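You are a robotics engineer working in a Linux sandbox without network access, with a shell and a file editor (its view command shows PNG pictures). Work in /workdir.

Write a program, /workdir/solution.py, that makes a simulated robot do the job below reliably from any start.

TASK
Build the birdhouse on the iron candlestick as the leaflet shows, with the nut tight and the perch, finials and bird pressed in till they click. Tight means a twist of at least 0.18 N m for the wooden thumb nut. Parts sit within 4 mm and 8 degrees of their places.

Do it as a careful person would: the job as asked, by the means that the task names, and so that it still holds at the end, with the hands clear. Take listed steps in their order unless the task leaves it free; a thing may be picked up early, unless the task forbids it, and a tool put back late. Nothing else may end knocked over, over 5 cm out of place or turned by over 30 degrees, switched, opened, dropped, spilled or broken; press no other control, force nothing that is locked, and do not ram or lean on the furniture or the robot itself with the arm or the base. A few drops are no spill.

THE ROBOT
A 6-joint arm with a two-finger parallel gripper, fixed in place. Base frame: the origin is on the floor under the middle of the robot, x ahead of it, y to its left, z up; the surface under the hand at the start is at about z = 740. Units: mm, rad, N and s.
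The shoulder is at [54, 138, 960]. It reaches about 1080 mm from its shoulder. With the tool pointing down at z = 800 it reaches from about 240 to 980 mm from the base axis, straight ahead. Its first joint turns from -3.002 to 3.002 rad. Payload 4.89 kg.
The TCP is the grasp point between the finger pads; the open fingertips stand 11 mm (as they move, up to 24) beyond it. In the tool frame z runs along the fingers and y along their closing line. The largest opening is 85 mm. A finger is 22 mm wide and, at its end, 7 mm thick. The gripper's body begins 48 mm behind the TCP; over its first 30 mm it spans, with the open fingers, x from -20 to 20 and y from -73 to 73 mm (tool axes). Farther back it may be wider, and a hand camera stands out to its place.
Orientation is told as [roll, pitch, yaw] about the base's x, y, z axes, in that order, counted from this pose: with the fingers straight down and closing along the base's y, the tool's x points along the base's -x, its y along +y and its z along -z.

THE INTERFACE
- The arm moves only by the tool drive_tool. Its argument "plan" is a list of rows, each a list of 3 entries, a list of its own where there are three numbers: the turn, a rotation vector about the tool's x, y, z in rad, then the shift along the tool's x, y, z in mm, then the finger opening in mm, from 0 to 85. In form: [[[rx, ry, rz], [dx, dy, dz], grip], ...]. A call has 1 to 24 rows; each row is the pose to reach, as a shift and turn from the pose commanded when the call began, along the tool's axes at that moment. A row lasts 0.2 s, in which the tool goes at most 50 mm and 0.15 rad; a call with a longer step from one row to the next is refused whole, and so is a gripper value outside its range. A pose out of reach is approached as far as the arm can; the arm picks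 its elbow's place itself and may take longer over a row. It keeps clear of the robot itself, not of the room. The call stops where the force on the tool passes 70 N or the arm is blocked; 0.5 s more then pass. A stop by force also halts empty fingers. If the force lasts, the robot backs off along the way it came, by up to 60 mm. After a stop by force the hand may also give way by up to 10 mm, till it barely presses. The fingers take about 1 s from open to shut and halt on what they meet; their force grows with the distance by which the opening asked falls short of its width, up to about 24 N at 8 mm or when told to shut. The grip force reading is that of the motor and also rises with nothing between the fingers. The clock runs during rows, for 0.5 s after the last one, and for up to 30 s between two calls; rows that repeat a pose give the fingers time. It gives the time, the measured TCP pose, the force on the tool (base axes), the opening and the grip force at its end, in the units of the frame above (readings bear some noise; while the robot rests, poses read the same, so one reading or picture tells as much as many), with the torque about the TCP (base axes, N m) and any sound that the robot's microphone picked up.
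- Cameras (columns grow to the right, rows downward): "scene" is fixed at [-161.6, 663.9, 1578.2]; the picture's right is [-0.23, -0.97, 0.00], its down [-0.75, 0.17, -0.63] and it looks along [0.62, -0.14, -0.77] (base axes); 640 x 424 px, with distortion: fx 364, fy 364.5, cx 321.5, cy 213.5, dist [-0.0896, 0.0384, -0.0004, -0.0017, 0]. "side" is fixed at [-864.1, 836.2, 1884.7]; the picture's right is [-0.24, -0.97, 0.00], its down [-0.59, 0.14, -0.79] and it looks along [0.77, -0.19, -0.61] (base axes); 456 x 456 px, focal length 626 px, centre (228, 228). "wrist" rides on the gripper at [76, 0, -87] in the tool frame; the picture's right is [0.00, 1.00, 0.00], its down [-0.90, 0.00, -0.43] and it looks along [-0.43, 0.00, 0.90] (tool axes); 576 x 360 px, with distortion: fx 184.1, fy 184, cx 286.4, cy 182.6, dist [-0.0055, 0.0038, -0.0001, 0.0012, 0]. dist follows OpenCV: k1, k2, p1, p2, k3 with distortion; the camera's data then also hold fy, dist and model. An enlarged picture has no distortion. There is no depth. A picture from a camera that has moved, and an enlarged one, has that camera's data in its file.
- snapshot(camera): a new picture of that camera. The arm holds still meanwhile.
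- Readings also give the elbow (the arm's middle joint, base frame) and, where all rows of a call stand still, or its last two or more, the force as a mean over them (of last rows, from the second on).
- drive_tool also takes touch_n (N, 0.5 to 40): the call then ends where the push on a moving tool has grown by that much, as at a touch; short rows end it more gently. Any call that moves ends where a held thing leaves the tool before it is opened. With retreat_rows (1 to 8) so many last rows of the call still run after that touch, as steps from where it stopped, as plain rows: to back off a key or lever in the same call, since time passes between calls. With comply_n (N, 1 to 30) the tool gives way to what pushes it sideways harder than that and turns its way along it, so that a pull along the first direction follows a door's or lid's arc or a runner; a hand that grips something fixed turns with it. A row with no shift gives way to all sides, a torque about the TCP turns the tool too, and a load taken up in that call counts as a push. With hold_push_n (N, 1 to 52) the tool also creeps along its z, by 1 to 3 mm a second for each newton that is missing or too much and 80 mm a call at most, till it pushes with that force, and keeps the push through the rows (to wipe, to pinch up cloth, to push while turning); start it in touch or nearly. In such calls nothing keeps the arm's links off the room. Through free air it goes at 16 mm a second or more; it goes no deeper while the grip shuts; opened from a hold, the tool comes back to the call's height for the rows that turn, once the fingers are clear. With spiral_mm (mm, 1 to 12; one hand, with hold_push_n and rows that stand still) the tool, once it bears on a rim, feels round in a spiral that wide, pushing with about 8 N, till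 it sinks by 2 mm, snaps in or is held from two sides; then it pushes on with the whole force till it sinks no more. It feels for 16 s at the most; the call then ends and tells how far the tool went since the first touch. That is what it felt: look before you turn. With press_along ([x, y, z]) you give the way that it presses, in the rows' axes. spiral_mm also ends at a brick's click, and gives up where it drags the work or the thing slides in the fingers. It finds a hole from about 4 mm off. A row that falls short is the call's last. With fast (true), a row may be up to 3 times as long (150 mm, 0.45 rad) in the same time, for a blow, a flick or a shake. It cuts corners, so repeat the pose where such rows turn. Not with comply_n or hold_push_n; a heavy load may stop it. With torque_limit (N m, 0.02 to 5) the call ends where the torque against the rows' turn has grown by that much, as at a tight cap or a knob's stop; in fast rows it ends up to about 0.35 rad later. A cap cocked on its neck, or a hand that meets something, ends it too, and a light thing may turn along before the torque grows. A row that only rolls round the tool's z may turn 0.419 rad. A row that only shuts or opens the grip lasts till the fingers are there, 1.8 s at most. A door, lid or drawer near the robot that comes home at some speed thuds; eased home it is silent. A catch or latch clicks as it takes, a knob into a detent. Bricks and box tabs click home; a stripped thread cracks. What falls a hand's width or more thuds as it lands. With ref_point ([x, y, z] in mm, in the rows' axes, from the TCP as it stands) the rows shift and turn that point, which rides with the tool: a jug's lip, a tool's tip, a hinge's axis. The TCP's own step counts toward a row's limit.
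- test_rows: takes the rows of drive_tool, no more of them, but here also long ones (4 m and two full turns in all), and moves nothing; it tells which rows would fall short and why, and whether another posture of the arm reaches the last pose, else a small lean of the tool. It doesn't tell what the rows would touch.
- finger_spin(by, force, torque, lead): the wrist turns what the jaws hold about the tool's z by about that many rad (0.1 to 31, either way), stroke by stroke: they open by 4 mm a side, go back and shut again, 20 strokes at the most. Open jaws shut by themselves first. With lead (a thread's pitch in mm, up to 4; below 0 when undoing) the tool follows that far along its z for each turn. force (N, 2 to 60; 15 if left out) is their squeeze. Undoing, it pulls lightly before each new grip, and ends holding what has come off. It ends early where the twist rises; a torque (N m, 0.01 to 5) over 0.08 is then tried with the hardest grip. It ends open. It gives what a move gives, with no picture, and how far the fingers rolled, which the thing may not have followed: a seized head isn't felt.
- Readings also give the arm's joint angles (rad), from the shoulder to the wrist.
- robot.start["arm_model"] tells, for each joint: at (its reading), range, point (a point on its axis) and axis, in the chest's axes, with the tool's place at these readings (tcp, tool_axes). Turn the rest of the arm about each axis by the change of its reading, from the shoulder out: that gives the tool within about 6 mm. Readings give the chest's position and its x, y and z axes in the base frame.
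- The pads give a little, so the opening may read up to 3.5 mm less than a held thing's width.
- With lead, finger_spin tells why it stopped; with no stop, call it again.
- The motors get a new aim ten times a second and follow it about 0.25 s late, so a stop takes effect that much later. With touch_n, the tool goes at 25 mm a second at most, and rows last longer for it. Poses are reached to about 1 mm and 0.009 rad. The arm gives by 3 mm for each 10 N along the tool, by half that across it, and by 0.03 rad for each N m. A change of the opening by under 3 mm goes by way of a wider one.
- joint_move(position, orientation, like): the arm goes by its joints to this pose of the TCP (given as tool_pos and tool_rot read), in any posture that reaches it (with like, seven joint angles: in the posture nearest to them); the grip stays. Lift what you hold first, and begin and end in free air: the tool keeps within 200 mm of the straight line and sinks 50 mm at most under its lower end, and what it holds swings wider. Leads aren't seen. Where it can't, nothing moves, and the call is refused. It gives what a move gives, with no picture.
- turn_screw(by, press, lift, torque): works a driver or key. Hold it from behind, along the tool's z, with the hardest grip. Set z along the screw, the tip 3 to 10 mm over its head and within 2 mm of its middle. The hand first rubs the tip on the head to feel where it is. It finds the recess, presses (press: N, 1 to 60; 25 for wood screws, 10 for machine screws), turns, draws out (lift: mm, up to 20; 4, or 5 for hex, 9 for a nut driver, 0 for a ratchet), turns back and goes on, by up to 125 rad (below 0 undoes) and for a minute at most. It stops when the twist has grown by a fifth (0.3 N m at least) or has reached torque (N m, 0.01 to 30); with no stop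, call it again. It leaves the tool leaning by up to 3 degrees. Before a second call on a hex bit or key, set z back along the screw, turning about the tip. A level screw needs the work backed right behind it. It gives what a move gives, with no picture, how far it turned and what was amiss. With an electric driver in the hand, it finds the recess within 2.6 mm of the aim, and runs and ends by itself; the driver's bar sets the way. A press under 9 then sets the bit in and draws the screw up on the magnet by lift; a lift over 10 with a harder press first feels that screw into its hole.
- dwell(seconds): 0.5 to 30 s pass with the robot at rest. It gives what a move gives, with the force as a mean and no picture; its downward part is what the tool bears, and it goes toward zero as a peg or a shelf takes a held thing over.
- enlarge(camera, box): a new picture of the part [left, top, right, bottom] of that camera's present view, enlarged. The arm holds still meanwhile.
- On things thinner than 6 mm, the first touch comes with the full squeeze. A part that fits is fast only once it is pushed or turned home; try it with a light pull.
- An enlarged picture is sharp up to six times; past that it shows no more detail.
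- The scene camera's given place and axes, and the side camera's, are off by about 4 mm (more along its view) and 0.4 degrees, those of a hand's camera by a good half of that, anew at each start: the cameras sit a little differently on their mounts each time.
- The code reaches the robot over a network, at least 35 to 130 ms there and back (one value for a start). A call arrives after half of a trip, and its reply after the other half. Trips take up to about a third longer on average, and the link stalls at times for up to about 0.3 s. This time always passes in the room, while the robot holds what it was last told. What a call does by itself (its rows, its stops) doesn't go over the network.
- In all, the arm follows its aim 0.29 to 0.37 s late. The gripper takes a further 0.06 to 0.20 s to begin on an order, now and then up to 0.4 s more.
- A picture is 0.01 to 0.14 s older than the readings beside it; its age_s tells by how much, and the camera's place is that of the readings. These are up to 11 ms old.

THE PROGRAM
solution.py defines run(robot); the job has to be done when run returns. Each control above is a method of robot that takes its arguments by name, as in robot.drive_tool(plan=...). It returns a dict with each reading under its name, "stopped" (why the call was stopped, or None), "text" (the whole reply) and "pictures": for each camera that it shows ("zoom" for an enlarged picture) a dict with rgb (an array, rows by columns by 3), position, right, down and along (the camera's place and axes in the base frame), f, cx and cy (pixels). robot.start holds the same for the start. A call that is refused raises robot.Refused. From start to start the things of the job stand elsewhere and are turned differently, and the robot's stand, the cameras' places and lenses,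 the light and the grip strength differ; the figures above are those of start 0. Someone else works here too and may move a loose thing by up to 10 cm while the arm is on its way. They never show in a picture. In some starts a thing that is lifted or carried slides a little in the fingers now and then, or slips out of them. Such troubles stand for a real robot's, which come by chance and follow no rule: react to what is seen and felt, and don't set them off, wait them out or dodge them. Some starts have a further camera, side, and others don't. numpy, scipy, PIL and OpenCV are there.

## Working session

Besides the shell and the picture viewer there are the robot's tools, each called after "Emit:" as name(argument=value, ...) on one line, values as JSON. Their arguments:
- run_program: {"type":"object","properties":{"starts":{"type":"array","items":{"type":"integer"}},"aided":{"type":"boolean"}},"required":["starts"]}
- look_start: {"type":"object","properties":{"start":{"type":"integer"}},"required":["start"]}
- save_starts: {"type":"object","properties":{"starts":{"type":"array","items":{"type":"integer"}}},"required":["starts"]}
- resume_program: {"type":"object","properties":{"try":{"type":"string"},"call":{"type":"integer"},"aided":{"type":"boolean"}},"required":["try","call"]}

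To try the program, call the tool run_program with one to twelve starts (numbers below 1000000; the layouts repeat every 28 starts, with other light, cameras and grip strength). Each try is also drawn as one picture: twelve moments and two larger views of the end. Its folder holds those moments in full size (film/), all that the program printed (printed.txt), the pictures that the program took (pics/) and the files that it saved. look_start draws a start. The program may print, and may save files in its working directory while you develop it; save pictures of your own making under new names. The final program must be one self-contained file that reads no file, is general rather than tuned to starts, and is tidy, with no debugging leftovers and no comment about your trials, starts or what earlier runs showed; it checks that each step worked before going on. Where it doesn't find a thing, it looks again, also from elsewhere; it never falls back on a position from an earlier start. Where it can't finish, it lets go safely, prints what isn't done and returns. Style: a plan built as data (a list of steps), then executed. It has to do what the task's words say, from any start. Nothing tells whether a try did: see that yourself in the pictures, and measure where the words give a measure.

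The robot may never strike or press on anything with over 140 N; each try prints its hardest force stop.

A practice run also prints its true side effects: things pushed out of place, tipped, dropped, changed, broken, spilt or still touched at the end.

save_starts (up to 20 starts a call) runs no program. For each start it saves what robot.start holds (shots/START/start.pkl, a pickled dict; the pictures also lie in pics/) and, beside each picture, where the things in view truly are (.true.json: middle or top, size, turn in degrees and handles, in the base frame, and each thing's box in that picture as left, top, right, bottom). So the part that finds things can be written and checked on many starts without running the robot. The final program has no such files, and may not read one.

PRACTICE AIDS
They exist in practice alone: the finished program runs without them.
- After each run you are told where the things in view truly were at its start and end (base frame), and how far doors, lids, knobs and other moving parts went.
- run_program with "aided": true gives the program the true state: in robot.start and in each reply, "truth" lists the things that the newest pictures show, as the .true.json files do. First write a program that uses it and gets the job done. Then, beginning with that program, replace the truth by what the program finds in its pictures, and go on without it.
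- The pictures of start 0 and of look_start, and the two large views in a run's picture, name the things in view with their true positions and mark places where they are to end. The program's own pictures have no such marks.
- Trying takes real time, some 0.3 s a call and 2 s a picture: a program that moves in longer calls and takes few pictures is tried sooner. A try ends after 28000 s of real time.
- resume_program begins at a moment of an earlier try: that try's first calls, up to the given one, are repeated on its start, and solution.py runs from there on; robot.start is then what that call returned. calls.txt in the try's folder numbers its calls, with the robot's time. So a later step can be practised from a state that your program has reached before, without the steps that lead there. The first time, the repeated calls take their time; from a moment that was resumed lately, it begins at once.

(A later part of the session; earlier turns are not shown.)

View /workdir/pics/m.png

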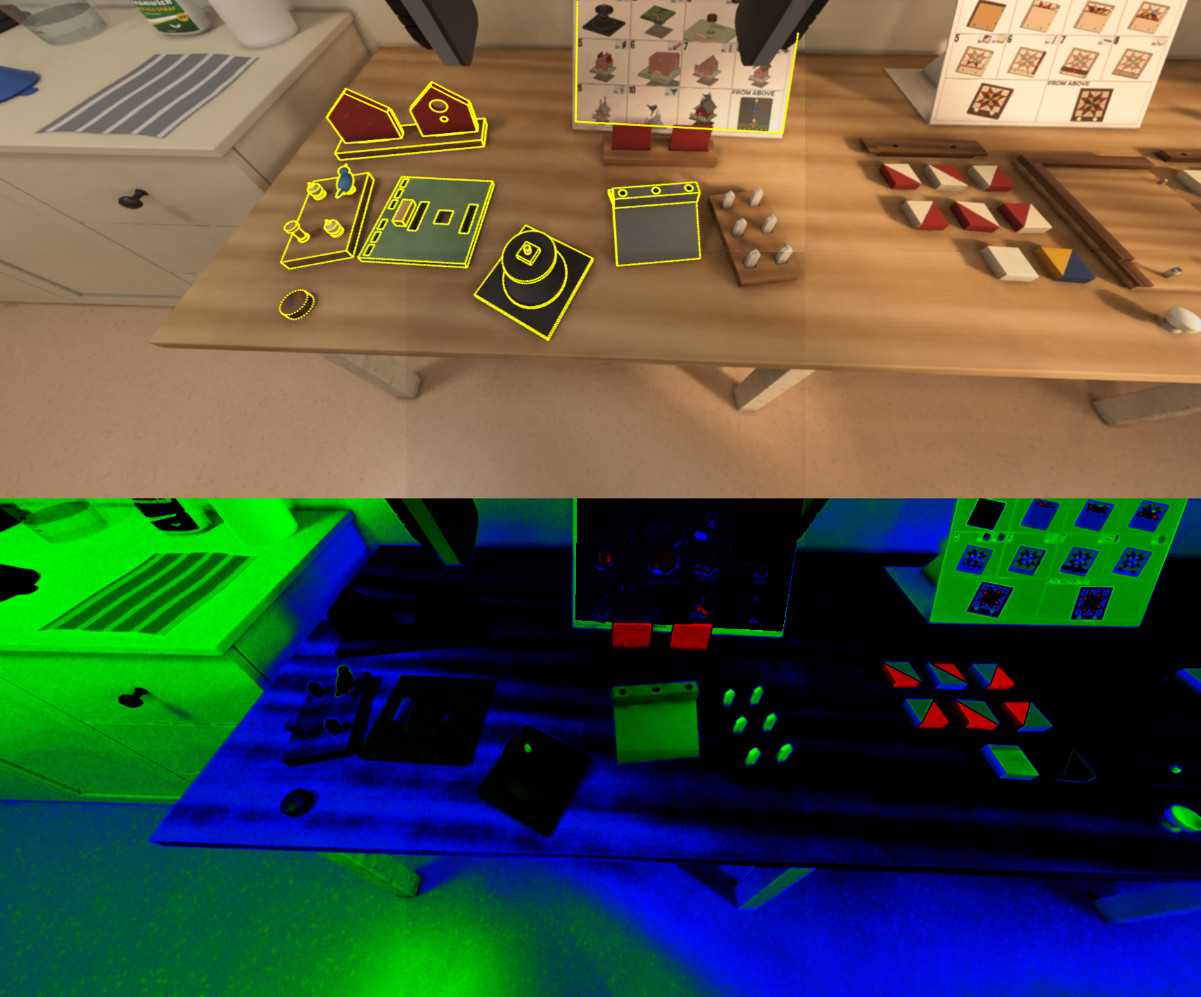

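```bash
cd /workdir && wc -l src/*.py && cat src/a_geometry.py src/b_kit.py
```

```text
  203 src/a_geometry.py
  187 src/b_kit.py
  266 src/c_vision.py
  127 src/d_arm.py
  304 src/e_plan.py
  448 src/f_build.py
 1535 total
"""Builds the birdhouse on the iron candlestick, as its leaflet shows.

Lengths are in mm and forces in N. Angles are in degrees, except for joint angles and rotation vectors.
"""
import collections
import functools
import itertools
import math
from dataclasses import dataclass, replace

import cv2
import numpy as np
from scipy.optimize import least_squares
from scipy.spatial import ConvexHull
from scipy.spatial.transform import Rotation


class Trouble(Exception):
    """A step did not work."""


# ---------------------------------------------------------------- poses and shapes

class Pose:
    """A rigid placement. pose @ pose composes; pose @ points places the points."""

    def __init__(self, p=(0, 0, 0), R=np.eye(3)):
        self.p, self.R = np.array(p, float), np.array(R, float)

    def __matmul__(self, other):
        if isinstance(other, Pose):
            return Pose(self.R @ other.p + self.p, self.R @ other.R)
        return np.asarray(other, float) @ self.R.T + self.p

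    def inverse(self):
        return Pose(-self.R.T @ self.p, self.R.T)

    def moved(self, shift):
        return Pose(self.p + shift, self.R)

    def rotvec(self):
        return Rotation.from_matrix(self.R).as_rotvec()

    def angle(self):
        return math.degrees(np.linalg.norm(self.rotvec()))

    def yaw(self):
        return math.degrees(math.atan2(self.R[1, 0], self.R[0, 0]))

    def towards(self, other, share):
        step = self.inverse() @ other
        return self @ twist(np.r_[step.p, step.rotvec()] * share)


def twist(x):
    return Pose(x[:3], Rotation.from_rotvec(x[3:]).as_matrix())


def turn(axis, degrees):
    return Pose(R=Rotation.from_euler(axis, degrees, degrees=True).as_matrix())


def about(frame, motion):
    """A motion that is given in a frame, in the base frame."""
    return frame @ motion @ frame.inverse()


def at(x=0.0, y=0.0, z=0.0, yaw=0.0):
    return Pose((x, y, z), turn("z", yaw).R)


X, Y, Z = np.eye(3)
DOWN = Pose(R=np.diag([-1.0, 1.0, -1.0]))


def box(x0, x1, y0, y1, z0, z1):
    return np.array(list(itertools.product((x0, x1), (y0, y1), (z0, z1))), float)


def plate(outline, y0, y1):
    """An (x, z) outline, drawn out along y."""
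    return np.array([(x, y, z) for x, z in outline for y in (y0, y1)], float)


def lathe(*profile, sides=20):
    """A (radius, z) profile, turned round z."""
    a = np.arange(sides) * 2 * np.pi / sides
    return np.concatenate([np.c_[r * np.cos(a), r * np.sin(a), np.full(sides, z)] for r, z in profile])


def egg(x, z, length, width, height, pitch=0.0):
    ball = lathe(*[(math.sin(u), math.cos(u)) for u in np.linspace(0.1, np.pi - 0.1, 10)], sides=16)
    return at(x, 0, z) @ turn("y", -pitch) @ (ball[:, [2, 0, 1]] * [length, width, height])


def slot(x, y, length, width):
    """The rim of a slot in the plane z = 0, with that plane's normal."""
    corners = [(-1, -1), (1, -1), (1, 1), (-1, 1)]
    return np.array([(x + i * length / 2, y + j * width / 2, 0) for i, j in corners]), Z


def bore(pose, radius):
    """The rim of a round hole in the xy plane of a pose, with that plane's normal."""
    return pose @ lathe((radius, 0)), pose.R[:, 2]


class Shape:
    """A union of convex solids, with the rims of its holes and points along all its edges."""

    def __init__(self, solids, rims=(), colour=None, step=2.5):
        self.solids, self.colour, self.planes, edges = solids, colour, [], []
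        for points in solids:
            hull = ConvexHull(points)
            normal, corner = hull.equations[:, :3], hull.simplices
            self.planes.append(np.unique(hull.equations.round(5), axis=0))
            i, k = np.nonzero(hull.neighbors > np.arange(len(normal))[:, None])
            j = hull.neighbors[i, k]
            rows = np.c_[points[corner[i, (k + 1) % 3]], points[corner[i, (k + 2) % 3]], normal[i], normal[j]]
            edges.append(rows[(normal[i] * normal[j]).sum(1) < 0.99999])
        edges += [np.c_[loop, np.roll(loop, -1, 0), np.tile(n, (len(loop), 2))] for loop, n in rims]
        start, end, left, right = np.split(np.concatenate(edges), 4, axis=1)
        length = np.linalg.norm(end - start, axis=1)
        count = np.maximum(1, np.round(length / step)).astype(int)
        e = np.repeat(np.arange(len(count)), count)
        along = (np.arange(len(e)) - np.repeat(np.cumsum(count) - count, count) + 0.5) / count[e]
        self.points = start[e] + along[:, None] * (end - start)[e]
        self.tangent = ((end - start) / length[:, None])[e]
        self.weight = np.minimum(1, (length / count)[e] / step)
        self.left, self.right = left[e], right[e]
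        bend = (self.left * self.right).sum(1)
        self.sharp = (bend < 0.8) | (bend > 0.999999)
        self.corners = np.concatenate(solids)
        self.low, self.high = self.corners.min(0), self.corners.max(0)
        self.middle, self.radius = (self.low + self.high) / 2, np.linalg.norm(self.high - self.low) / 2

    def inner(self):
        """Points spread evenly through the shape."""
        points = np.random.default_rng(0).uniform(self.low, self.high, (3000, 3))
        return points[self.depths(points) < -1.5][:60]

    def centre(self):
        """The centre of mass."""
        points = np.random.default_rng(0).uniform(self.low, self.high, (20000, 3))
        return points[self.depths(points) < 0].mean(0)

    def depths(self, points):
        """How far outside each point lies."""
        return np.min([(points @ planes[:, :3].T + planes[:, 3]).max(1) for planes in self.planes], axis=0)

    def hides(self, points, eye, margin):
        """Which points lie behind this shape, grown by the margin, as seen from the eye."""
        hidden = np.zeros(len(points), bool)
        ray = points - eye
        aside = np.linalg.norm(np.cross(ray, self.middle - eye), axis=1)
        near = np.nonzero(aside < (self.radius + 3) * np.linalg.norm(ray, axis=1))[0]
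        for planes in self.planes if len(near) else ():
            a = points[near] @ planes[:, :3].T + planes[:, 3] - margin
            b = planes[:, :3] @ eye + planes[:, 3] - margin
            cut = a / np.where(a == b, 1e-9, a - b)
            enter = np.where((a > 0) & (b <= 0), cut, 0).max(1)
            leave = np.where((a <= 0) & (b > 0), cut, 1).min(1)
            hidden[near] |= (enter < leave) & ~((a > 0) & (b > 0)).any(1)
        return hidden

    def outline(self, eye):
        """The edge points that show from the eye."""
        ray = eye - self.points
        a, b = (ray * self.left).sum(1) > 0, (ray * self.right).sum(1) > 0
        shown = np.nonzero((a != b) | (self.sharp & a & b))[0]
        return shown[~self.hides(self.points[shown], eye, -0.15)]

    def distance(self, points, far):
        """How near the nearest of the points is, up to far."""
        points = points[((points > self.low - far) & (points < self.high + far)).all(1)]
        return self.depths(points).min(initial=far)


@dataclass(eq=False)
class Thing:
    name: str
    shape: Shape
    pose: Pose

    def moved(self, motion):
        return Thing(self.name, self.shape, motion @ self.pose)

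    def middle(self):
        return self.pose @ self.shape.middle

    def corners(self):
        return self.pose @ self.shape.corners

    def gap(self, other, far):
        """The room between two things, up to far."""
        if np.linalg.norm(self.middle() - other.middle()) > self.shape.radius + other.shape.radius + far:
            return far
        relative = self.pose.inverse() @ other.pose
        return min(self.shape.distance(relative @ other.shape.points, far),
                   other.shape.distance(relative.inverse() @ self.shape.points, far))


# ---------------------------------------------------------------- the kit

GABLE_Y, WALL_X, PICKET_Y, PICKET_XS = 42.0, 40.0, -94.0, (19.0, -19.0, 41.0, -41.0, 63.0, -63.0)
PERCH_Z, PEAK_Z, RIDGE_Z, FINIAL_Y = 41.0, 122.0, 92.0, 50.0
TABLE_Z, SEAT_Z, STUD_Z = 740.0, 86.7, 95.0
PEG = lathe((4, 0), (4, -11), sides=12)


def gable(*rims):
    """Origin: the middle of the lower edge. The cleats that guide the walls are on the +y side."""
    cleats = [plate([(x + s * 3.5, 1), (x + s * 11.5, 1), (x + s * 11.5, 61.6), (x + s * 6.5, 61.6),
                     (x + s * 3.5, 56)], 6.01, 11) for x in (-WALL_X, WALL_X) for s in (-1, 1)]
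    board = plate([(-52, 0), (52, 0), (52, 70), (0, PEAK_Z), (-52, 70)], -6, 6)
    return Shape([board, box(-25, 25, -6, 6, -11, -0.01), *cleats], rims, "red")


CANDLESTICK = Shape([box(-62, 62, -62, 62, 0, 8.7), lathe((46, 8.71), (46, 14), (12, 30), sides=32),
                     lathe((36, 68), (36, 74.7), sides=32), box(-10.9, 10.9, -10.9, 10.9, 74.71, 84.1),
                     lathe((4, 84.11), (4, STUD_Z), sides=12)], colour="black")
FLOOR = Shape([box(-76, 76, -104.5, 60.5, -12, 0), box(-20, 20, -71.5, -55, 0.01, 15)],
              [slot(0, 0, 24.8, 24.8), slot(0, GABLE_Y, 53.5, 15), slot(0, -GABLE_Y, 53.5, 15),
               *[slot(x, PICKET_Y, 17.4, 9.1) for x in PICKET_XS]], "green")
NUT = Shape([lathe((16.9, 0.7), (16.6, 16.8), sides=32)], colour="brown")
BACK_GABLE = gable()
FRONT_GABLE = gable(bore(at(0, -6, 74.7) @ turn("x", 90), 15), bore(at(0, 6, 74.7) @ turn("x", -90), 15),
                    bore(at(0, -6, PERCH_Z) @ turn("x", 90), 6))
WALL = Shape([box(-35.3, 35.3, -3, 3, 0, 77)], colour="red")
PICKET = Shape([plate([(-7, 0), (7, 0), (7, 43), (0, 52), (-7, 43)], -3, 3)], colour="white")
ROOF = Shape([box(-9.55, 9.55, -64, 64, 68, RIDGE_Z),
              *[plate([(s * 0.01, 65.6), (s * 65.6, 0), (s * 69.4, 3.8), (s * 3.8, 69.4)], -64, 64) for s in (-1, 1)]],
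             [bore(at(0, y, RIDGE_Z), 5.8) for y in (-FINIAL_Y, 0, FINIAL_Y)], "grey")
FINIAL = Shape([lathe((8.1, 0.01), (8.1, 3.7), (5, 6.6)), lathe((5, 6.61), (8.5, 11.8), (8.5, 21.6), (2.8, 28.4)),
                lathe((2.8, 28.41), (0.65, 34.5)), PEG], colour="white")
PERCH = Shape([lathe((6.6, 0.01), (6.6, 2.6), (5, 5.3)), lathe((5, 5.31), (5, 28.6)),
               lathe((5, 28.61), (8, 30), (8, 36.4), (4.5, 39.6), (1, 40)), PEG], colour="pine")
BIRD = Shape([egg(1.7, 20.8, 20, 11.5, 11.5, 14.3), egg(15.9, 33.6, 8, 8, 8), egg(-20.5, 24.1, 13.5, 4, 3.6, -19.5),
              at(0, 0, 33.6) @ turn("y", 90) @ lathe((2.2, 24.1), (0.2, 30.3), sides=8),
              lathe((6.8, 0.01), (6.8, 3)), lathe((2.5, 3.01), (2.5, 12), sides=12), PEG], colour="blue")
LEAFLET = Shape([np.array([(x, y, z) for x in (-211, 211) for y, z in ((0, 0), (149, 263), (191, 0))])], colour="white")


def holder(length, width, height, rims):
    return Shape([box(-length / 2, length / 2, -width / 2, width / 2, 0, height)],
                 [(loop + Z * height, normal) for loop, normal in rims])


PICKET_ROWS = list(itertools.product((-24, 24), (-50, 0, 50)))
GABLE_RACK = holder(270, 60, 19.5, [slot(x, 0, 53.5, 15) for x in (-72, 72)])
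WALL_RACK = holder(210, 54, 20, [slot(x, 0, 74, 9.1) for x in (-54, 54)])
PICKET_RACK = holder(90, 150, 18, [slot(x, y, 17.4, 9.1) for x, y in PICKET_ROWS])
TRAY = holder(90, 150, 21.5, [bore(at(x, y), 5.8) for x in (-24, 24) for y in (-40, 40)])

# What stands together on the table: (name, shape, pose), the thing that carries the others first.
GROUPS = [
    [("floor", FLOOR, at(z=12))],
    [("candlestick", CANDLESTICK, at())],
    [("roof", ROOF, at())],
    [("gable rack", GABLE_RACK, at()), ("front gable", FRONT_GABLE, at(72, 0, 19.6)),
     ("back gable", BACK_GABLE, at(-72, 0, 19.6))],
    [("wall rack", WALL_RACK, at()), ("wall 1", WALL, at(-54, 0, 6)), ("wall 2", WALL, at(54, 0, 6))],
    [("leaflet", LEAFLET, at())],
    [("picket rack", PICKET_RACK, at()),
     *[(f"picket {i + 1}", PICKET, at(x, y, 6.5)) for i, (x, y) in enumerate(PICKET_ROWS)]],
    [("tray", TRAY, at()), ("perch", PERCH, at(-24, -40, 22)), ("finial 1", FINIAL, at(24, -40, 22)),
     ("finial 2", FINIAL, at(-24, 40, 22)), ("bird", BIRD, at(24, 40, 22, 90))],
    [("nut", NUT, at())],
]

# The motions that leave a part as it was.
ROUND, HALF_TURNS = [at(yaw=a) for a in range(0, 360, 30)], [at(), at(yaw=180)]
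SYMMETRIES = {FLOOR: [at()], FRONT_GABLE: [at()], BACK_GABLE: [at()], BIRD: [at()], PICKET: HALF_TURNS, ROOF: HALF_TURNS,
              WALL: HALF_TURNS + [at(z=77) @ turn(axis, 180) for axis in "xy"], NUT: ROUND, FINIAL: ROUND, PERCH: ROUND}


def squared(shape, pose):
    """The same pose; for a round part that is not upright, with its y axis level."""
    if SYMMETRIES.get(shape) is not ROUND or abs(pose.R[2, 2]) > 0.98:
        return pose
    return pose @ at(yaw=math.degrees(math.atan2(pose.R[2, 1], pose.R[2, 0])))


def misplacement(thing, goal):
    """How far a thing's middle is from where it would be in the goal pose, and by how much it is turned."""
    errors = [(goal @ same).inverse() @ thing.pose for same in SYMMETRIES.get(thing.shape, [Pose()])]
    error = min(errors, key=Pose.angle)
    angle = math.degrees(math.acos(min(1, error.R[2, 2]))) if SYMMETRIES.get(thing.shape) is ROUND else error.angle()
    return math.dist(error @ thing.shape.middle, thing.shape.middle), angle


@functools.cache
def rests(shape):
    """The poses in which a part can rest on the plane z = 0 with its centre over the origin, the lowest first."""
    planes, poses = ConvexHull(shape.corners).equations, []
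    heights = -(planes[:, :3] @ shape.centre + planes[:, 3])
    for height, down in zip(np.sort(heights), planes[np.argsort(heights), :3]):
        stable = (planes[:, :3] @ (shape.centre + height * down) + planes[:, 3]).max() < 0.01
        if stable and all((pose @ same).R[2] @ down > -0.9 for pose in poses for same in SYMMETRIES[shape]):
            lying = squared(shape, Pose(R=Rotation.align_vectors([-Z], [down])[0].as_matrix()))
            poses.append(lying.moved(Z * height - lying @ shape.centre))
    return poses


# ---------------------------------------------------------------- the robot's build

SHOULDER = np.array([60.0, 0.0, 960.0])
UPPER_ARM, FOREARM, WRIST_SIDE, WRIST_OUT, WRIST_TO_TCP = 425.0, 392.0, 134.0, 100.0, 242.0
ROLL_LIMIT = 2.98
CAMERA_MOUNT = at(75.6, 0, -87.5) @ turn("y", -25.5) @ turn("z", 90)


def fingertip(opening):
    """How far the fingertips stand beyond the TCP."""
    return math.sqrt(57.15 ** 2 - (opening / 2 - 5.6) ** 2) - 32.9


def pads(opening):
    tip = fingertip(opening)
    half = [(11, tip - 37.5), (11, tip - 4), (9.8, tip - 1.2), (7, tip)]
    outline = [(s * x, z) for x, z in half for s in (-1, 1)]
    return [plate(outline, s * opening / 2, s * (opening / 2 + 6.6)) for s in (-1, 1)]


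@functools.cache
def hand_shape(opening):
    """The gripper and its camera in the tool frame."""
    def link(half_width, side, *joints, radius=6.5):
        return np.array([(x, side * (y + radius * math.cos(a)), z + radius * math.sin(a)) for y, z in joints
                         for a in np.arange(8) * np.pi / 4 for x in (-half_width, half_width)])

    inner, tip = opening / 2, fingertip(opening)
    swing = math.asin((inner - 5.6) / 57.15) - 0.70
    knuckle = (30.6 + 31.8 * math.cos(swing + 0.13), -83.4 - 31.8 * math.sin(swing + 0.13))
    solids = [lathe((38, -78), (42, -150), (42, -200), sides=12), box(-20, 20, -38, 38, -78, -62),
              box(-56, -38, -17, 17, -135, -70), CAMERA_MOUNT @ box(-19, 19, -19, 19, -32, -8), *pads(opening)]
    for side in (-1, 1):
        solids += [link(7.5, side, (inner + 6.5, tip - 30), (inner + 7.8, tip - 45), (inner + 25.7, tip - 51)),
                   link(19.5, side, (inner + 7.8, tip - 45), (12.7, -77)),
                   link(13.5, side, (inner + 25.7, tip - 51), knuckle, (30.6, -83.4))]
    return Shape(solids, step=4)


def hand_at(tool, opening):
    return Thing("hand", hand_shape(round(min(85, max(1, opening)))), tool)


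def joints_for(tool):
    """The six joint angles for a tool pose, and how much farther the arm could stretch."""
    axis = tool.R[:, 2]
    wrist = tool.p - WRIST_TO_TCP * axis - SHOULDER
    pan = math.atan2(wrist[1], wrist[0]) - math.asin(WRIST_SIDE / max(WRIST_SIDE, math.hypot(*wrist[:2])))
    out, side = np.array([math.cos(pan), math.sin(pan), 0]), np.array([-math.sin(pan), math.cos(pan), 0])
    link = np.cross(axis, side)
    bend = math.atan2(np.linalg.norm(link), axis @ side)
    link /= np.linalg.norm(link) + 1e-12
    x, z = (wrist - WRIST_OUT * link) @ out, (wrist - WRIST_OUT * link)[2]
    elbow = math.acos(np.clip((x * x + z * z - UPPER_ARM ** 2 - FOREARM ** 2) / (2 * UPPER_ARM * FOREARM), -1, 1))
    lift = math.atan2(x, z) - math.atan2(FOREARM * math.sin(elbow), UPPER_ARM + FOREARM * math.cos(elbow))
    pitch = lift + elbow + math.atan2(link[2], link @ out)
    roll = math.atan2(link @ tool.R[:, 1], -link @ tool.R[:, 0])
    return np.array([pan, lift, elbow, pitch, bend, roll]), UPPER_ARM + FOREARM - math.hypot(x, z)


def arm_at(joints):
    """The tool pose for six joint angles, and points along the wrist and the forearm."""
    pan, lift, elbow, pitch, bend, roll = joints
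    out, side = np.array([math.cos(pan), math.sin(pan), 0]), np.array([-math.sin(pan), math.cos(pan), 0])
    fore = math.sin(lift + elbow) * out + math.cos(lift + elbow) * Z
    end = SHOULDER + UPPER_ARM * (math.sin(lift) * out + math.cos(lift) * Z) + FOREARM * fore
    link = math.cos(pitch - lift - elbow) * out + math.sin(pitch - lift - elbow) * Z
    wrist = end + WRIST_SIDE * side + WRIST_OUT * link
    axis = math.cos(bend) * side + math.sin(bend) * np.cross(side, link)
    x = -math.cos(roll) * link - math.sin(roll) * np.cross(axis, link)
    points = [wrist, wrist - WRIST_OUT * link, end + WRIST_SIDE / 2 * side, *[end - d * fore for d in (0, 80, 160, 240)]]
    return Pose(wrist + WRIST_TO_TCP * axis, np.c_[x, np.cross(axis, x), axis]), np.array(points)


def reachable(tool, spare=3.0):
    joints, slack = joints_for(tool)
    return slack >= spare and abs(joints[5]) < ROLL_LIMIT and 0.35 < joints[4] < np.pi - 0.35


def polar(point):
    """Radius and bearing of a point about the arm's base."""
    x, y = np.asarray(point)[:2] - SHOULDER[:2]
    return math.hypot(x, y), math.degrees(math.atan2(y, x))
```

```bash
cd /workdir && cat src/c_vision.py src/d_arm.py
```

```text
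# ---------------------------------------------------------------- seeing

# log(red / green), log(blue / green) and log brightness: of the table's wood, and of each colour against the wood.
WOOD = (0.27, -0.37, 4.6)
TONES = {"green": (-0.39, 0.05, 0.0), "black": (-0.16, 0.27, -0.8), "brown": (0.07, 0.05, -0.35),
         "grey": (-0.23, 0.32, -0.1), "red": (0.73, 0.19, -0.6), "white": (-0.15, 0.21, 0.25),
         "pine": (0.02, -0.03, 0.1), "blue": (-0.6, 0.65, 0.05), "wood": (0, 0, 0)}


class View:
    """An undistorted picture with its camera's pose, and the hand as it stood."""

    def __init__(self, rgb, focal, centre, camera, hand):
        self.rgb, self.focal, self.centre, self.camera, self.hand = rgb, focal, np.array(centre), camera, hand
        self.smooth = cv2.GaussianBlur(rgb.astype(np.float32), (0, 0), 0.7)

    def pixels(self, local):
        return local[..., :2] / np.maximum(local[..., 2:], 1) * self.focal + self.centre

    def project(self, points):
        return self.pixels(self.camera.inverse() @ points)

    def contains(self, pixels):
        return ((pixels > 2) & (pixels < np.array(self.rgb.shape[1::-1]) - 3)).all(-1)

    def in_sight(self, points, others, owner=None):
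        """Which points lie in the picture with nothing before them but the thing that they belong to."""
        local = self.camera.inverse() @ points
        seen = self.contains(self.pixels(local)) & (local[:, 2] > 20)
        for other in (self.hand, *others):
            if other.name != owner:
                back, margin = other.pose.inverse(), 1 if other is self.hand and owner != "fingers" else -0.8
                seen[seen] = ~other.shape.hides(back @ points[seen], back @ self.camera.p, margin)
        return seen

    def shown(self, thing, others):
        """The edge points of a thing that are in sight."""
        index = thing.shape.outline(thing.pose.inverse() @ self.camera.p)
        return index[self.in_sight(thing.pose @ thing.shape.points[index], others, thing.name)]

    def tones(self):
        red, green, blue = np.moveaxis(np.log(self.smooth + 6), 2, 0)
        tones = np.stack([red - green, blue - green, (red + green + blue) / 3], axis=2)
        some = tones[::4, ::4].reshape(-1, 3)
        wood = some[(abs(some - WOOD) < (0.12, 0.15, 0.8)).all(1)]
        return tones - np.float32(np.median(wood, axis=0) if len(wood) > 0.1 * len(some) else WOOD)

    def likeness(self, colour, known=()):
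        """How well each pixel fits a colour, from 0 to 1; 0 where a known thing accounts for that colour."""
        tone = np.float32(TONES[colour])
        doubt = np.float32([0.06 + 0.2 * np.hypot(*tone[:2])] * 2 + [0.4])
        likeness = np.exp(-(((self.tones - tone) / doubt) ** 2).sum(2) / 2)
        for thing in (t for t in known if t.shape.colour == colour):
            for local in (self.camera.inverse() @ thing.pose @ solid for solid in thing.shape.solids):
                if local[:, 2].min() > 20:
                    cv2.fillConvexPoly(likeness, cv2.convexHull(np.int32(self.pixels(local).round())), 0)
        return likeness

    def coloured(self, things, others):
        """How well the picture shows the colours of the things where they are thought to be."""
        values = []
        for thing in (t for t in things if t.shape.colour):
            points = thing.pose @ thing.shape.inner
            points = points[self.in_sight(points, [*things, *others], thing.name)]
            values += list(lookup(self.likeness(thing.shape.colour), self.project(points)))
        return np.mean(np.minimum(1, 4 * np.array(values))) if values else 0.0

    def edge_maps(self):
        """For each of eight directions, how clearly an edge runs that way near each pixel."""
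        dx, dy = (cv2.Sobel(self.smooth, -1, *order, scale=0.25) for order in ((1, 0), (0, 1)))
        xx, yy, xy = (dx * dx).sum(2), (dy * dy).sum(2), (dx * dy).sum(2)
        strength, across = (xx + yy) / (xx + yy + 150), np.arctan2(2 * xy, xx - yy) / 2
        maps = [strength * np.sin(across - k * math.pi / 8) ** 12 for k in range(8)]
        return np.array([sum(cv2.dilate(m, np.ones((size, size))) for size in (3, 7, 13)) / 3 for m in maps])


def lookup(image, pixels, *layer):
    """The values of an image at the nearest pixels, 0 outside it."""
    column, row = np.moveaxis(np.rint(pixels).astype(int), -1, 0)
    inside = (column >= 0) & (row >= 0) & (column < image.shape[-1]) & (row < image.shape[-2])
    return image[(*layer, row * inside, column * inside)] * inside


def sample(image, pixels):
    pixels = pixels.astype(np.float32)
    return cv2.remap(image, pixels[..., 0], pixels[..., 1], cv2.INTER_LINEAR, borderMode=cv2.BORDER_REPLICATE)


class Edges:
    """The edge points of some things that show in a view, paired with edges of the picture."""

    def __init__(self, view, things, others):
        picks = [(thing, view.shown(thing, others)) for thing in things]
        self.view = view
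        self.points = np.concatenate([t.pose @ t.shape.points[i] for t, i in picks])
        self.tangent = np.concatenate([t.shape.tangent[i] @ t.pose.R.T for t, i in picks])
        self.length = np.concatenate([t.shape.weight[i] for t, i in picks])

    def place(self, motion):
        """Projects the points after a motion of the things."""
        view = self.view
        to_camera = view.camera.inverse() @ motion
        local = to_camera @ self.points
        self.pixels, self.scale = view.pixels(local), view.focal / local[:, 2]
        along = view.pixels(local + self.tangent @ to_camera.R.T) - self.pixels
        size = np.linalg.norm(along, axis=1) + 1e-9
        self.along = along / size[:, None]
        self.normal = self.along[:, ::-1] * [-1, 1]
        self.expected = self.length * np.minimum(1, size / self.scale)

    def pair(self, motion, reach):
        """Finds the likeliest edge of the picture across each point, within about reach."""
        self.place(motion)
        span = int(max(3, reach * np.median(self.scale))) + 2
        steps = np.arange(-span, span + 1)
        grid = self.pixels[:, None] + steps[None, :, None] * self.normal[:, None]
        profile = sum(sample(self.view.smooth, grid + k * self.along[:, None]) for k in (-2, 0, 2)) / 3
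        slope = np.linalg.norm(profile[:, 2:] - profile[:, :-2], axis=2)
        before, middle, after = slope[:, :-2], slope[:, 1:-1], slope[:, 2:]
        strength = middle * ((middle >= before) & (middle > after))
        offset = steps[2:-2] + np.clip((before - after) / np.minimum(before - 2 * middle + after, -1e-6), -1, 1) / 2
        merit = strength ** 2.5 / (strength ** 2 + 64) * np.exp(-2 * (offset / span) ** 2)
        best = np.arange(len(merit)), merit.argmax(1)
        self.found = self.pixels + offset[best][:, None] * self.normal
        self.weight = self.expected * strength[best] ** 2 / (strength[best] ** 2 + 25)

    def misfit(self, motion, frame):
        """How far each point lies from its edge in pixels, and how that changes with a twist in the frame."""
        to_camera = self.view.camera.inverse()
        points = motion @ self.points
        local = to_camera @ points
        error = ((self.view.pixels(local) - self.found) * self.normal).sum(1)
        pull = np.c_[self.normal, -(self.normal * local[:, :2]).sum(1) / local[:, 2]] * self.scale[:, None]
        pull = pull @ (to_camera @ frame).R
        return error, np.c_[pull, np.cross(frame.inverse() @ points, pull)]

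    def borne_out(self, motion, frame):
        """The share of the edges that the picture confirms, with the rarer direction counting as much as the other."""
        near = abs(self.misfit(motion, frame)[0]) < np.maximum(1, 0.5 * self.scale)
        found, expected = (np.linalg.det(self.normal.T * w @ self.normal) for w in (self.weight * near, self.expected))
        return math.sqrt(max(0, found) / (expected + 1e-6))


ON_TABLE = (20, 20, 0.3, 0.1, 0.1, 10)
ROUGHLY_ON_TABLE = (20, 20, 3, 0.5, 0.5, 10)


def fit(things, views, others, frame, spread, reach):
    """Moves things as one body till their edges lie on those in the views.

    The spread is the doubt about their pose along and about the axes of the frame. Returns the motion and the
    share of the edges that the pictures bear out.
    """
    edges = [e for e in (Edges(view, things, [*others, *things]) for view in views) if len(e.points) > 5]
    stiffness = np.r_[spread[:3], np.radians(spread[3:])] ** -2.0
    x, motion = np.zeros(6), Pose()
    if not edges:
        return motion, 0.0
    for width in [*np.geomspace(reach, 0.7, 3 + round(2.5 * math.log(reach / 0.7))), 0.7]:
        for e in edges:
            e.pair(motion, width)
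        for _ in range(3):
            matrix, vector = np.diag(stiffness), -stiffness * x
            for e in edges:
                error, jacobian = e.misfit(motion, frame)
                soft = np.maximum(0.6, width * e.scale / 4)
                weighted = jacobian.T * (e.weight / (1 + (error / soft) ** 2) ** 2 / (2 * soft) ** 2)
                matrix, vector = matrix + weighted @ jacobian, vector - weighted @ error
            x += np.linalg.solve(matrix, vector)
            motion = frame @ twist(x) @ frame.inverse()
    return motion, np.average([e.borne_out(motion, frame) for e in edges], weights=[len(e.points) for e in edges])


def guesses(view, things, others, region, count=6):
    """Slides and turns things as one body over a round region of the table: (middle, radius).

    Returns the motions that suit the colours and edges of the view best.
    """
    painted = [t for t in things if t.shape.colour]
    key = max(painted, key=lambda t: t.shape.radius)
    maps = {colour: view.likeness(colour, others) for colour in {t.shape.colour for t in painted}}
    anchor = key.pose @ key.shape.inner[np.argmin(np.linalg.norm(key.shape.inner - key.shape.middle, axis=1))]
    random = np.random.default_rng(0)
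    edges = np.concatenate([np.c_[t.pose @ t.shape.points - anchor, t.shape.tangent @ t.pose.R.T,
                                  t.shape.left @ t.pose.R.T, t.shape.right @ t.pose.R.T, t.shape.sharp] for t in things])
    share = np.concatenate([t.shape.weight * (1 if t.shape.colour else 0.3) for t in things])
    points, tangent, left, right, sharp = np.split(random.choice(edges, 400, p=share / share.sum()), [3, 6, 9, 12], 1)

    def rate(trials, with_edges=True):
        """Each trial is a place for the anchor and a turn about it."""
        spin, spots = Rotation.from_rotvec(-trials[:, 3:] * Z, degrees=True).as_matrix(), trials[:, None, :3]
        colour = np.mean([lookup(maps[t.shape.colour], view.project(spots + (t.pose @ t.shape.inner - anchor) @ spin))
                         .mean(1) for t in painted], axis=0)
        if not with_edges:
            return colour
        placed = spots + points @ spin
        a, b = (((view.camera.p - placed) * (side @ spin)).sum(2) > 0 for side in (left, right))
        facing, pixels = (a != b) | ((sharp.T > 0) & a & b), view.project(placed)
        dx, dy = np.moveaxis(view.project(placed + tangent @ spin) - pixels, 2, 0)
        layer = np.rint(np.arctan2(dy, dx) * 8 / np.pi).astype(int) % 8
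        return colour * (lookup(view.edge_maps, pixels, layer) * facing).sum(1) / (1 + facing.sum(1))

    def best(trials, count, apart):
        scores = np.concatenate([rate(chunk) for chunk in np.array_split(trials, 1 + len(trials) // 1000)])
        trials, chosen = trials[np.argsort(-scores)], []
        while len(trials) and len(chosen) < count:
            chosen.append(trials[0])
            offset = abs(trials - trials[0])
            trials = trials[(offset[:, :2].max(1) > apart * step) | (abs((offset[:, 3] + 180) % 360 - 180) > apart * 10)]
        return np.array(chosen)

    step = np.clip(key.shape.radius / 8, 4, 16)
    width = round(4 * key.shape.radius * view.focal / (view.camera.p[2] - anchor[2]))
    contrast = maps[key.shape.colour] - cv2.blur(maps[key.shape.colour], (width, width))
    contrast *= cv2.blur(view.likeness("wood"), (width, width)) > 0.1
    middle, radius = region
    x, y = np.mgrid[-radius:radius:step, -radius:radius:step].reshape(2, -1)
    spots = np.c_[x + middle[0], y + middle[1], np.full(len(x), anchor[2])][np.hypot(x, y) < radius]
    merit = lookup(contrast, view.project(spots))
    spots = spots[merit > 0.15][np.argsort(-merit[merit > 0.15])]
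    spots = spots[view.in_sight(spots, others)][:1500]
    if not len(spots):
        return []
    turned = [np.c_[spots, np.full(len(spots), yaw)] for yaw in range(0, 360, 10)]
    trials = np.concatenate([group[np.argsort(-rate(group, False))[:200]] for group in turned])
    for scatter in 0.7, 0.4, 0.2:
        trials = best(trials, 60, 1.5)
        trials = np.concatenate([trials, *(trials + random.normal(0, scatter, (30, *trials.shape)) * (step, step, 0, 10))])
    return [at(*trial) @ Pose(-anchor) for trial in best(trials, count, 2.5)]


def calibrate(thing, views, finger_view, fingers):
    """Corrects the views for the true seat of the hand's camera. Returns that correction and the thing's pose.

    The views show the thing with the hand turned about. The finger view shows the finger pads.
    """
    def sighting(target, view, spread, reach):
        motion, _ = fit([target], [view], [], target.pose, spread, reach)
        rough = Thing(target.name, target.shape, motion @ target.pose)
        motion, quality = fit([rough], [view], [], rough.pose, (3, 3, 3, 2, 2, 2), 1.5)
        return [(view, target, view.project(motion @ rough.corners()))] if quality > 0.5 else []

    def misfit(x):
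        errors = [x / ([5] * 3 + [0.01] * 3 + [20] * 3 + [0.002, 0.002, 0.2])]
        for view, target, pixels in seen:
            pose = target.pose @ twist(x[6:]) if target is thing else target.pose
            error = view.pixels((view.camera @ twist(x[:6])).inverse() @ pose @ target.shape.corners) - pixels
            errors.append(error.ravel() * 4 / math.sqrt(len(error)))
        return np.concatenate(errors)

    thing, correction = Thing(thing.name, thing.shape, thing.pose), Pose()
    for spread, reach, with_fingers in ((10, 10, 5, 0.6, 0.6, 3), 14, False), ((2, 2, 2, 0.3, 0.3, 1), 2.5, True):
        seen = [s for view in views for s in sighting(thing, view, spread, reach)]
        if len(seen) < 3:
            raise Trouble("the hand's camera could not be calibrated")
        if with_fingers:
            seen += sighting(fingers, finger_view, spread, reach)
        x = least_squares(misfit, np.zeros(12), loss="soft_l1", x_scale="jac").x
        thing.pose, correction = thing.pose @ twist(x[6:]), correction @ twist(x[:6])
        for view in (*views, finger_view):
            view.camera = view.camera @ twist(x[:6])
    return correction, thing.pose


# ---------------------------------------------------------------- moving

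class Arm:
    """The robot's controls, in poses of the base frame."""

    def __init__(self, robot):
        self.robot, self.mount, self.grip, self.heard = robot, CAMERA_MOUNT, 85.0, ""
        self.read(robot.start)
        self.aim = self.tool
        scene = robot.start["pictures"]["scene"]
        axes = Rotation.from_matrix(np.c_[scene["right"], scene["down"], scene["along"]])
        self.fixed = Pose(scene["position"], axes.as_matrix())

    def read(self, reply):
        self.reply = reply
        self.tool = Pose(reply["tool_pos"], Rotation.from_euler("xyz", reply["tool_rot"]).as_matrix() @ DOWN.R)
        self.opening, self.force = reply["grip_width"], np.array(reply["force"])
        self.heard += str(reply.get("heard") or "")

    def follow(self, waypoints, stride=45.0, **options):
        """Goes straight from one pose to the next. Returns why it was stopped, if it was."""
        poses = [self.aim]
        for goal in waypoints:
            start = poses[-1]
            step = start.inverse() @ goal
            count = max(1, math.ceil(np.linalg.norm(step.p) / stride), math.ceil(step.angle() / min(7, stride / 4)))
            poses += [start.towards(goal, (k + 1) / count) for k in range(count)]
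        poses = poses[1:]
        while poses:
            steps = [self.aim.inverse() @ pose for pose in poses[:24]]
            steps = list(itertools.takewhile(lambda s: s.angle() < 110, steps))
            goal, poses = poses[len(steps) - 1], poses[len(steps):]
            plan = [[s.rotvec().tolist(), s.p.tolist(), self.grip] for s in steps]
            self.read(self.robot.drive_tool(plan=plan, **options))
            strayed = np.linalg.norm(self.tool.p - goal.p) > 5 or {"comply_n", "hold_push_n"} & set(options)
            self.aim = self.tool if strayed or self.reply["stopped"] else goal.towards(self.tool, 0.35)
            if self.reply["stopped"]:
                return self.reply["stopped"]
        return None

    def set_grip(self, opening):
        self.grip = float(opening)
        self.read(self.robot.drive_tool(plan=[[[0, 0, 0], [0, 0, 0], self.grip]]))

    def rest(self, seconds=0.5):
        self.read(self.robot.dwell(seconds=seconds))

    def spin(self, **how):
        self.read(self.robot.finger_spin(**how))
        self.aim, self.grip = self.tool, self.opening

    def camera(self, name, tool):
        return tool @ self.mount if name == "wrist" else self.fixed

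    def preview(self, tool, camera="wrist"):
        """A view that tells what a camera would take in with the tool at a pose."""
        wide = self.robot.start["pictures"][camera]
        return View(wide["rgb"], wide["f"], (wide["cx"], wide["cy"]), self.camera(camera, tool),
                    hand_at(tool, self.opening))

    def look(self, points, margin=12.0, camera="wrist"):
        """An enlarged picture that takes in the points."""
        wide = self.robot.start["pictures"][camera]
        size, (k1, k2) = np.array(wide["rgb"].shape[1::-1], float), wide.get("dist", (0, 0))[:2]
        local = self.camera(camera, self.tool).inverse() @ points
        depth = np.maximum(local[:, 2:], 30)
        rays = local[:, :2] / depth
        square = np.minimum(1, (rays ** 2).sum(1, keepdims=True))
        pixels = rays * (1 + k1 * square + k2 * square ** 2) * wide["f"] + [wide["cx"], wide["cy"]]
        low, high = (pixels - margin * wide["f"] / depth).min(0), (pixels + margin * wide["f"] / depth).max(0)
        half = size / 2 * np.clip(((high - low) / size).max(), 1 / 6, 1)
        centre = np.clip((low + high) / 2, half, size - half)
        return self.enlarge(np.r_[centre - half, centre + half], camera)

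    def enlarge(self, corners, camera="wrist"):
        picture = self.robot.enlarge(camera=camera, box=[float(c) for c in corners])["pictures"]["zoom"]
        return View(picture["rgb"], picture["f"], (picture["cx"] - 0.5, picture["cy"] - 0.5),
                    self.camera(camera, self.tool), hand_at(self.tool, self.opening))

    def fingers(self):
        return Thing("fingers", Shape(pads(self.opening)), self.tool)

    def panorama(self):
        """A sharp picture of all that the hand's camera sees before the fingers, put together from six."""
        wide = self.robot.start["pictures"]["wrist"]
        size = np.array(wide["rgb"].shape[1::-1]) // 3
        rgb, centre = np.zeros((6 * size[1] - 8, 9 * size[0] - 12, 3), np.uint8), 3 * np.array([wide["cx"], wide["cy"]]) - 8
        for corner in itertools.product(range(3), range(2)):
            tile = self.enlarge(np.r_[corner * size, corner * size + size])
            scale = 3 * wide["f"] / tile.focal
            cv2.warpAffine(tile.rgb, np.c_[np.eye(2) * scale, centre - scale * tile.centre], rgb.shape[1::-1], rgb,
                           cv2.INTER_LINEAR, cv2.BORDER_TRANSPARENT)
        return View(rgb, 3 * wide["f"], centre, tile.camera, tile.hand)


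def viewpoint(point, distance, yaw, tilt=0.0, above=10.0, aside=0.0):
    """The tool pose that has a point at a distance from the camera, so far above and beside its axis."""
    attitude = turn("z", yaw) @ turn("y", tilt) @ DOWN
    return attitude.moved(point - attitude @ CAMERA_MOUNT @ turn("x", above) @ turn("y", aside) @ (Z * distance))


def outward(point):
    return turn("z", polar(point)[1]) @ X


def drawn_in(tool):
    """The pose, moved towards the robot as far as the arm's reach demands."""
    while joints_for(tool)[1] < 4 and polar(tool.p)[0] > 400:
        tool = tool.moved(-2 * outward(tool.p))
    return tool


def rise(pose, height):
    path = []
    while pose.p[2] < height - 0.1:
        pose = drawn_in(pose.moved(Z * min(25, height - pose.p[2])))
        path.append(pose)
    return path


def swing(start, goal):
    """Poses from start to goal with the joints turning evenly, so that the wrist stays within its range."""
    a, b = joints_for(start)[0], joints_for(goal)[0]
    count = math.ceil(max(abs(b - a).max() / 0.11, np.linalg.norm(goal.p - start.p) / 40, 1))
    return [arm_at(a + (b - a) * k / count)[0] for k in range(1, count)] + [goal]
```

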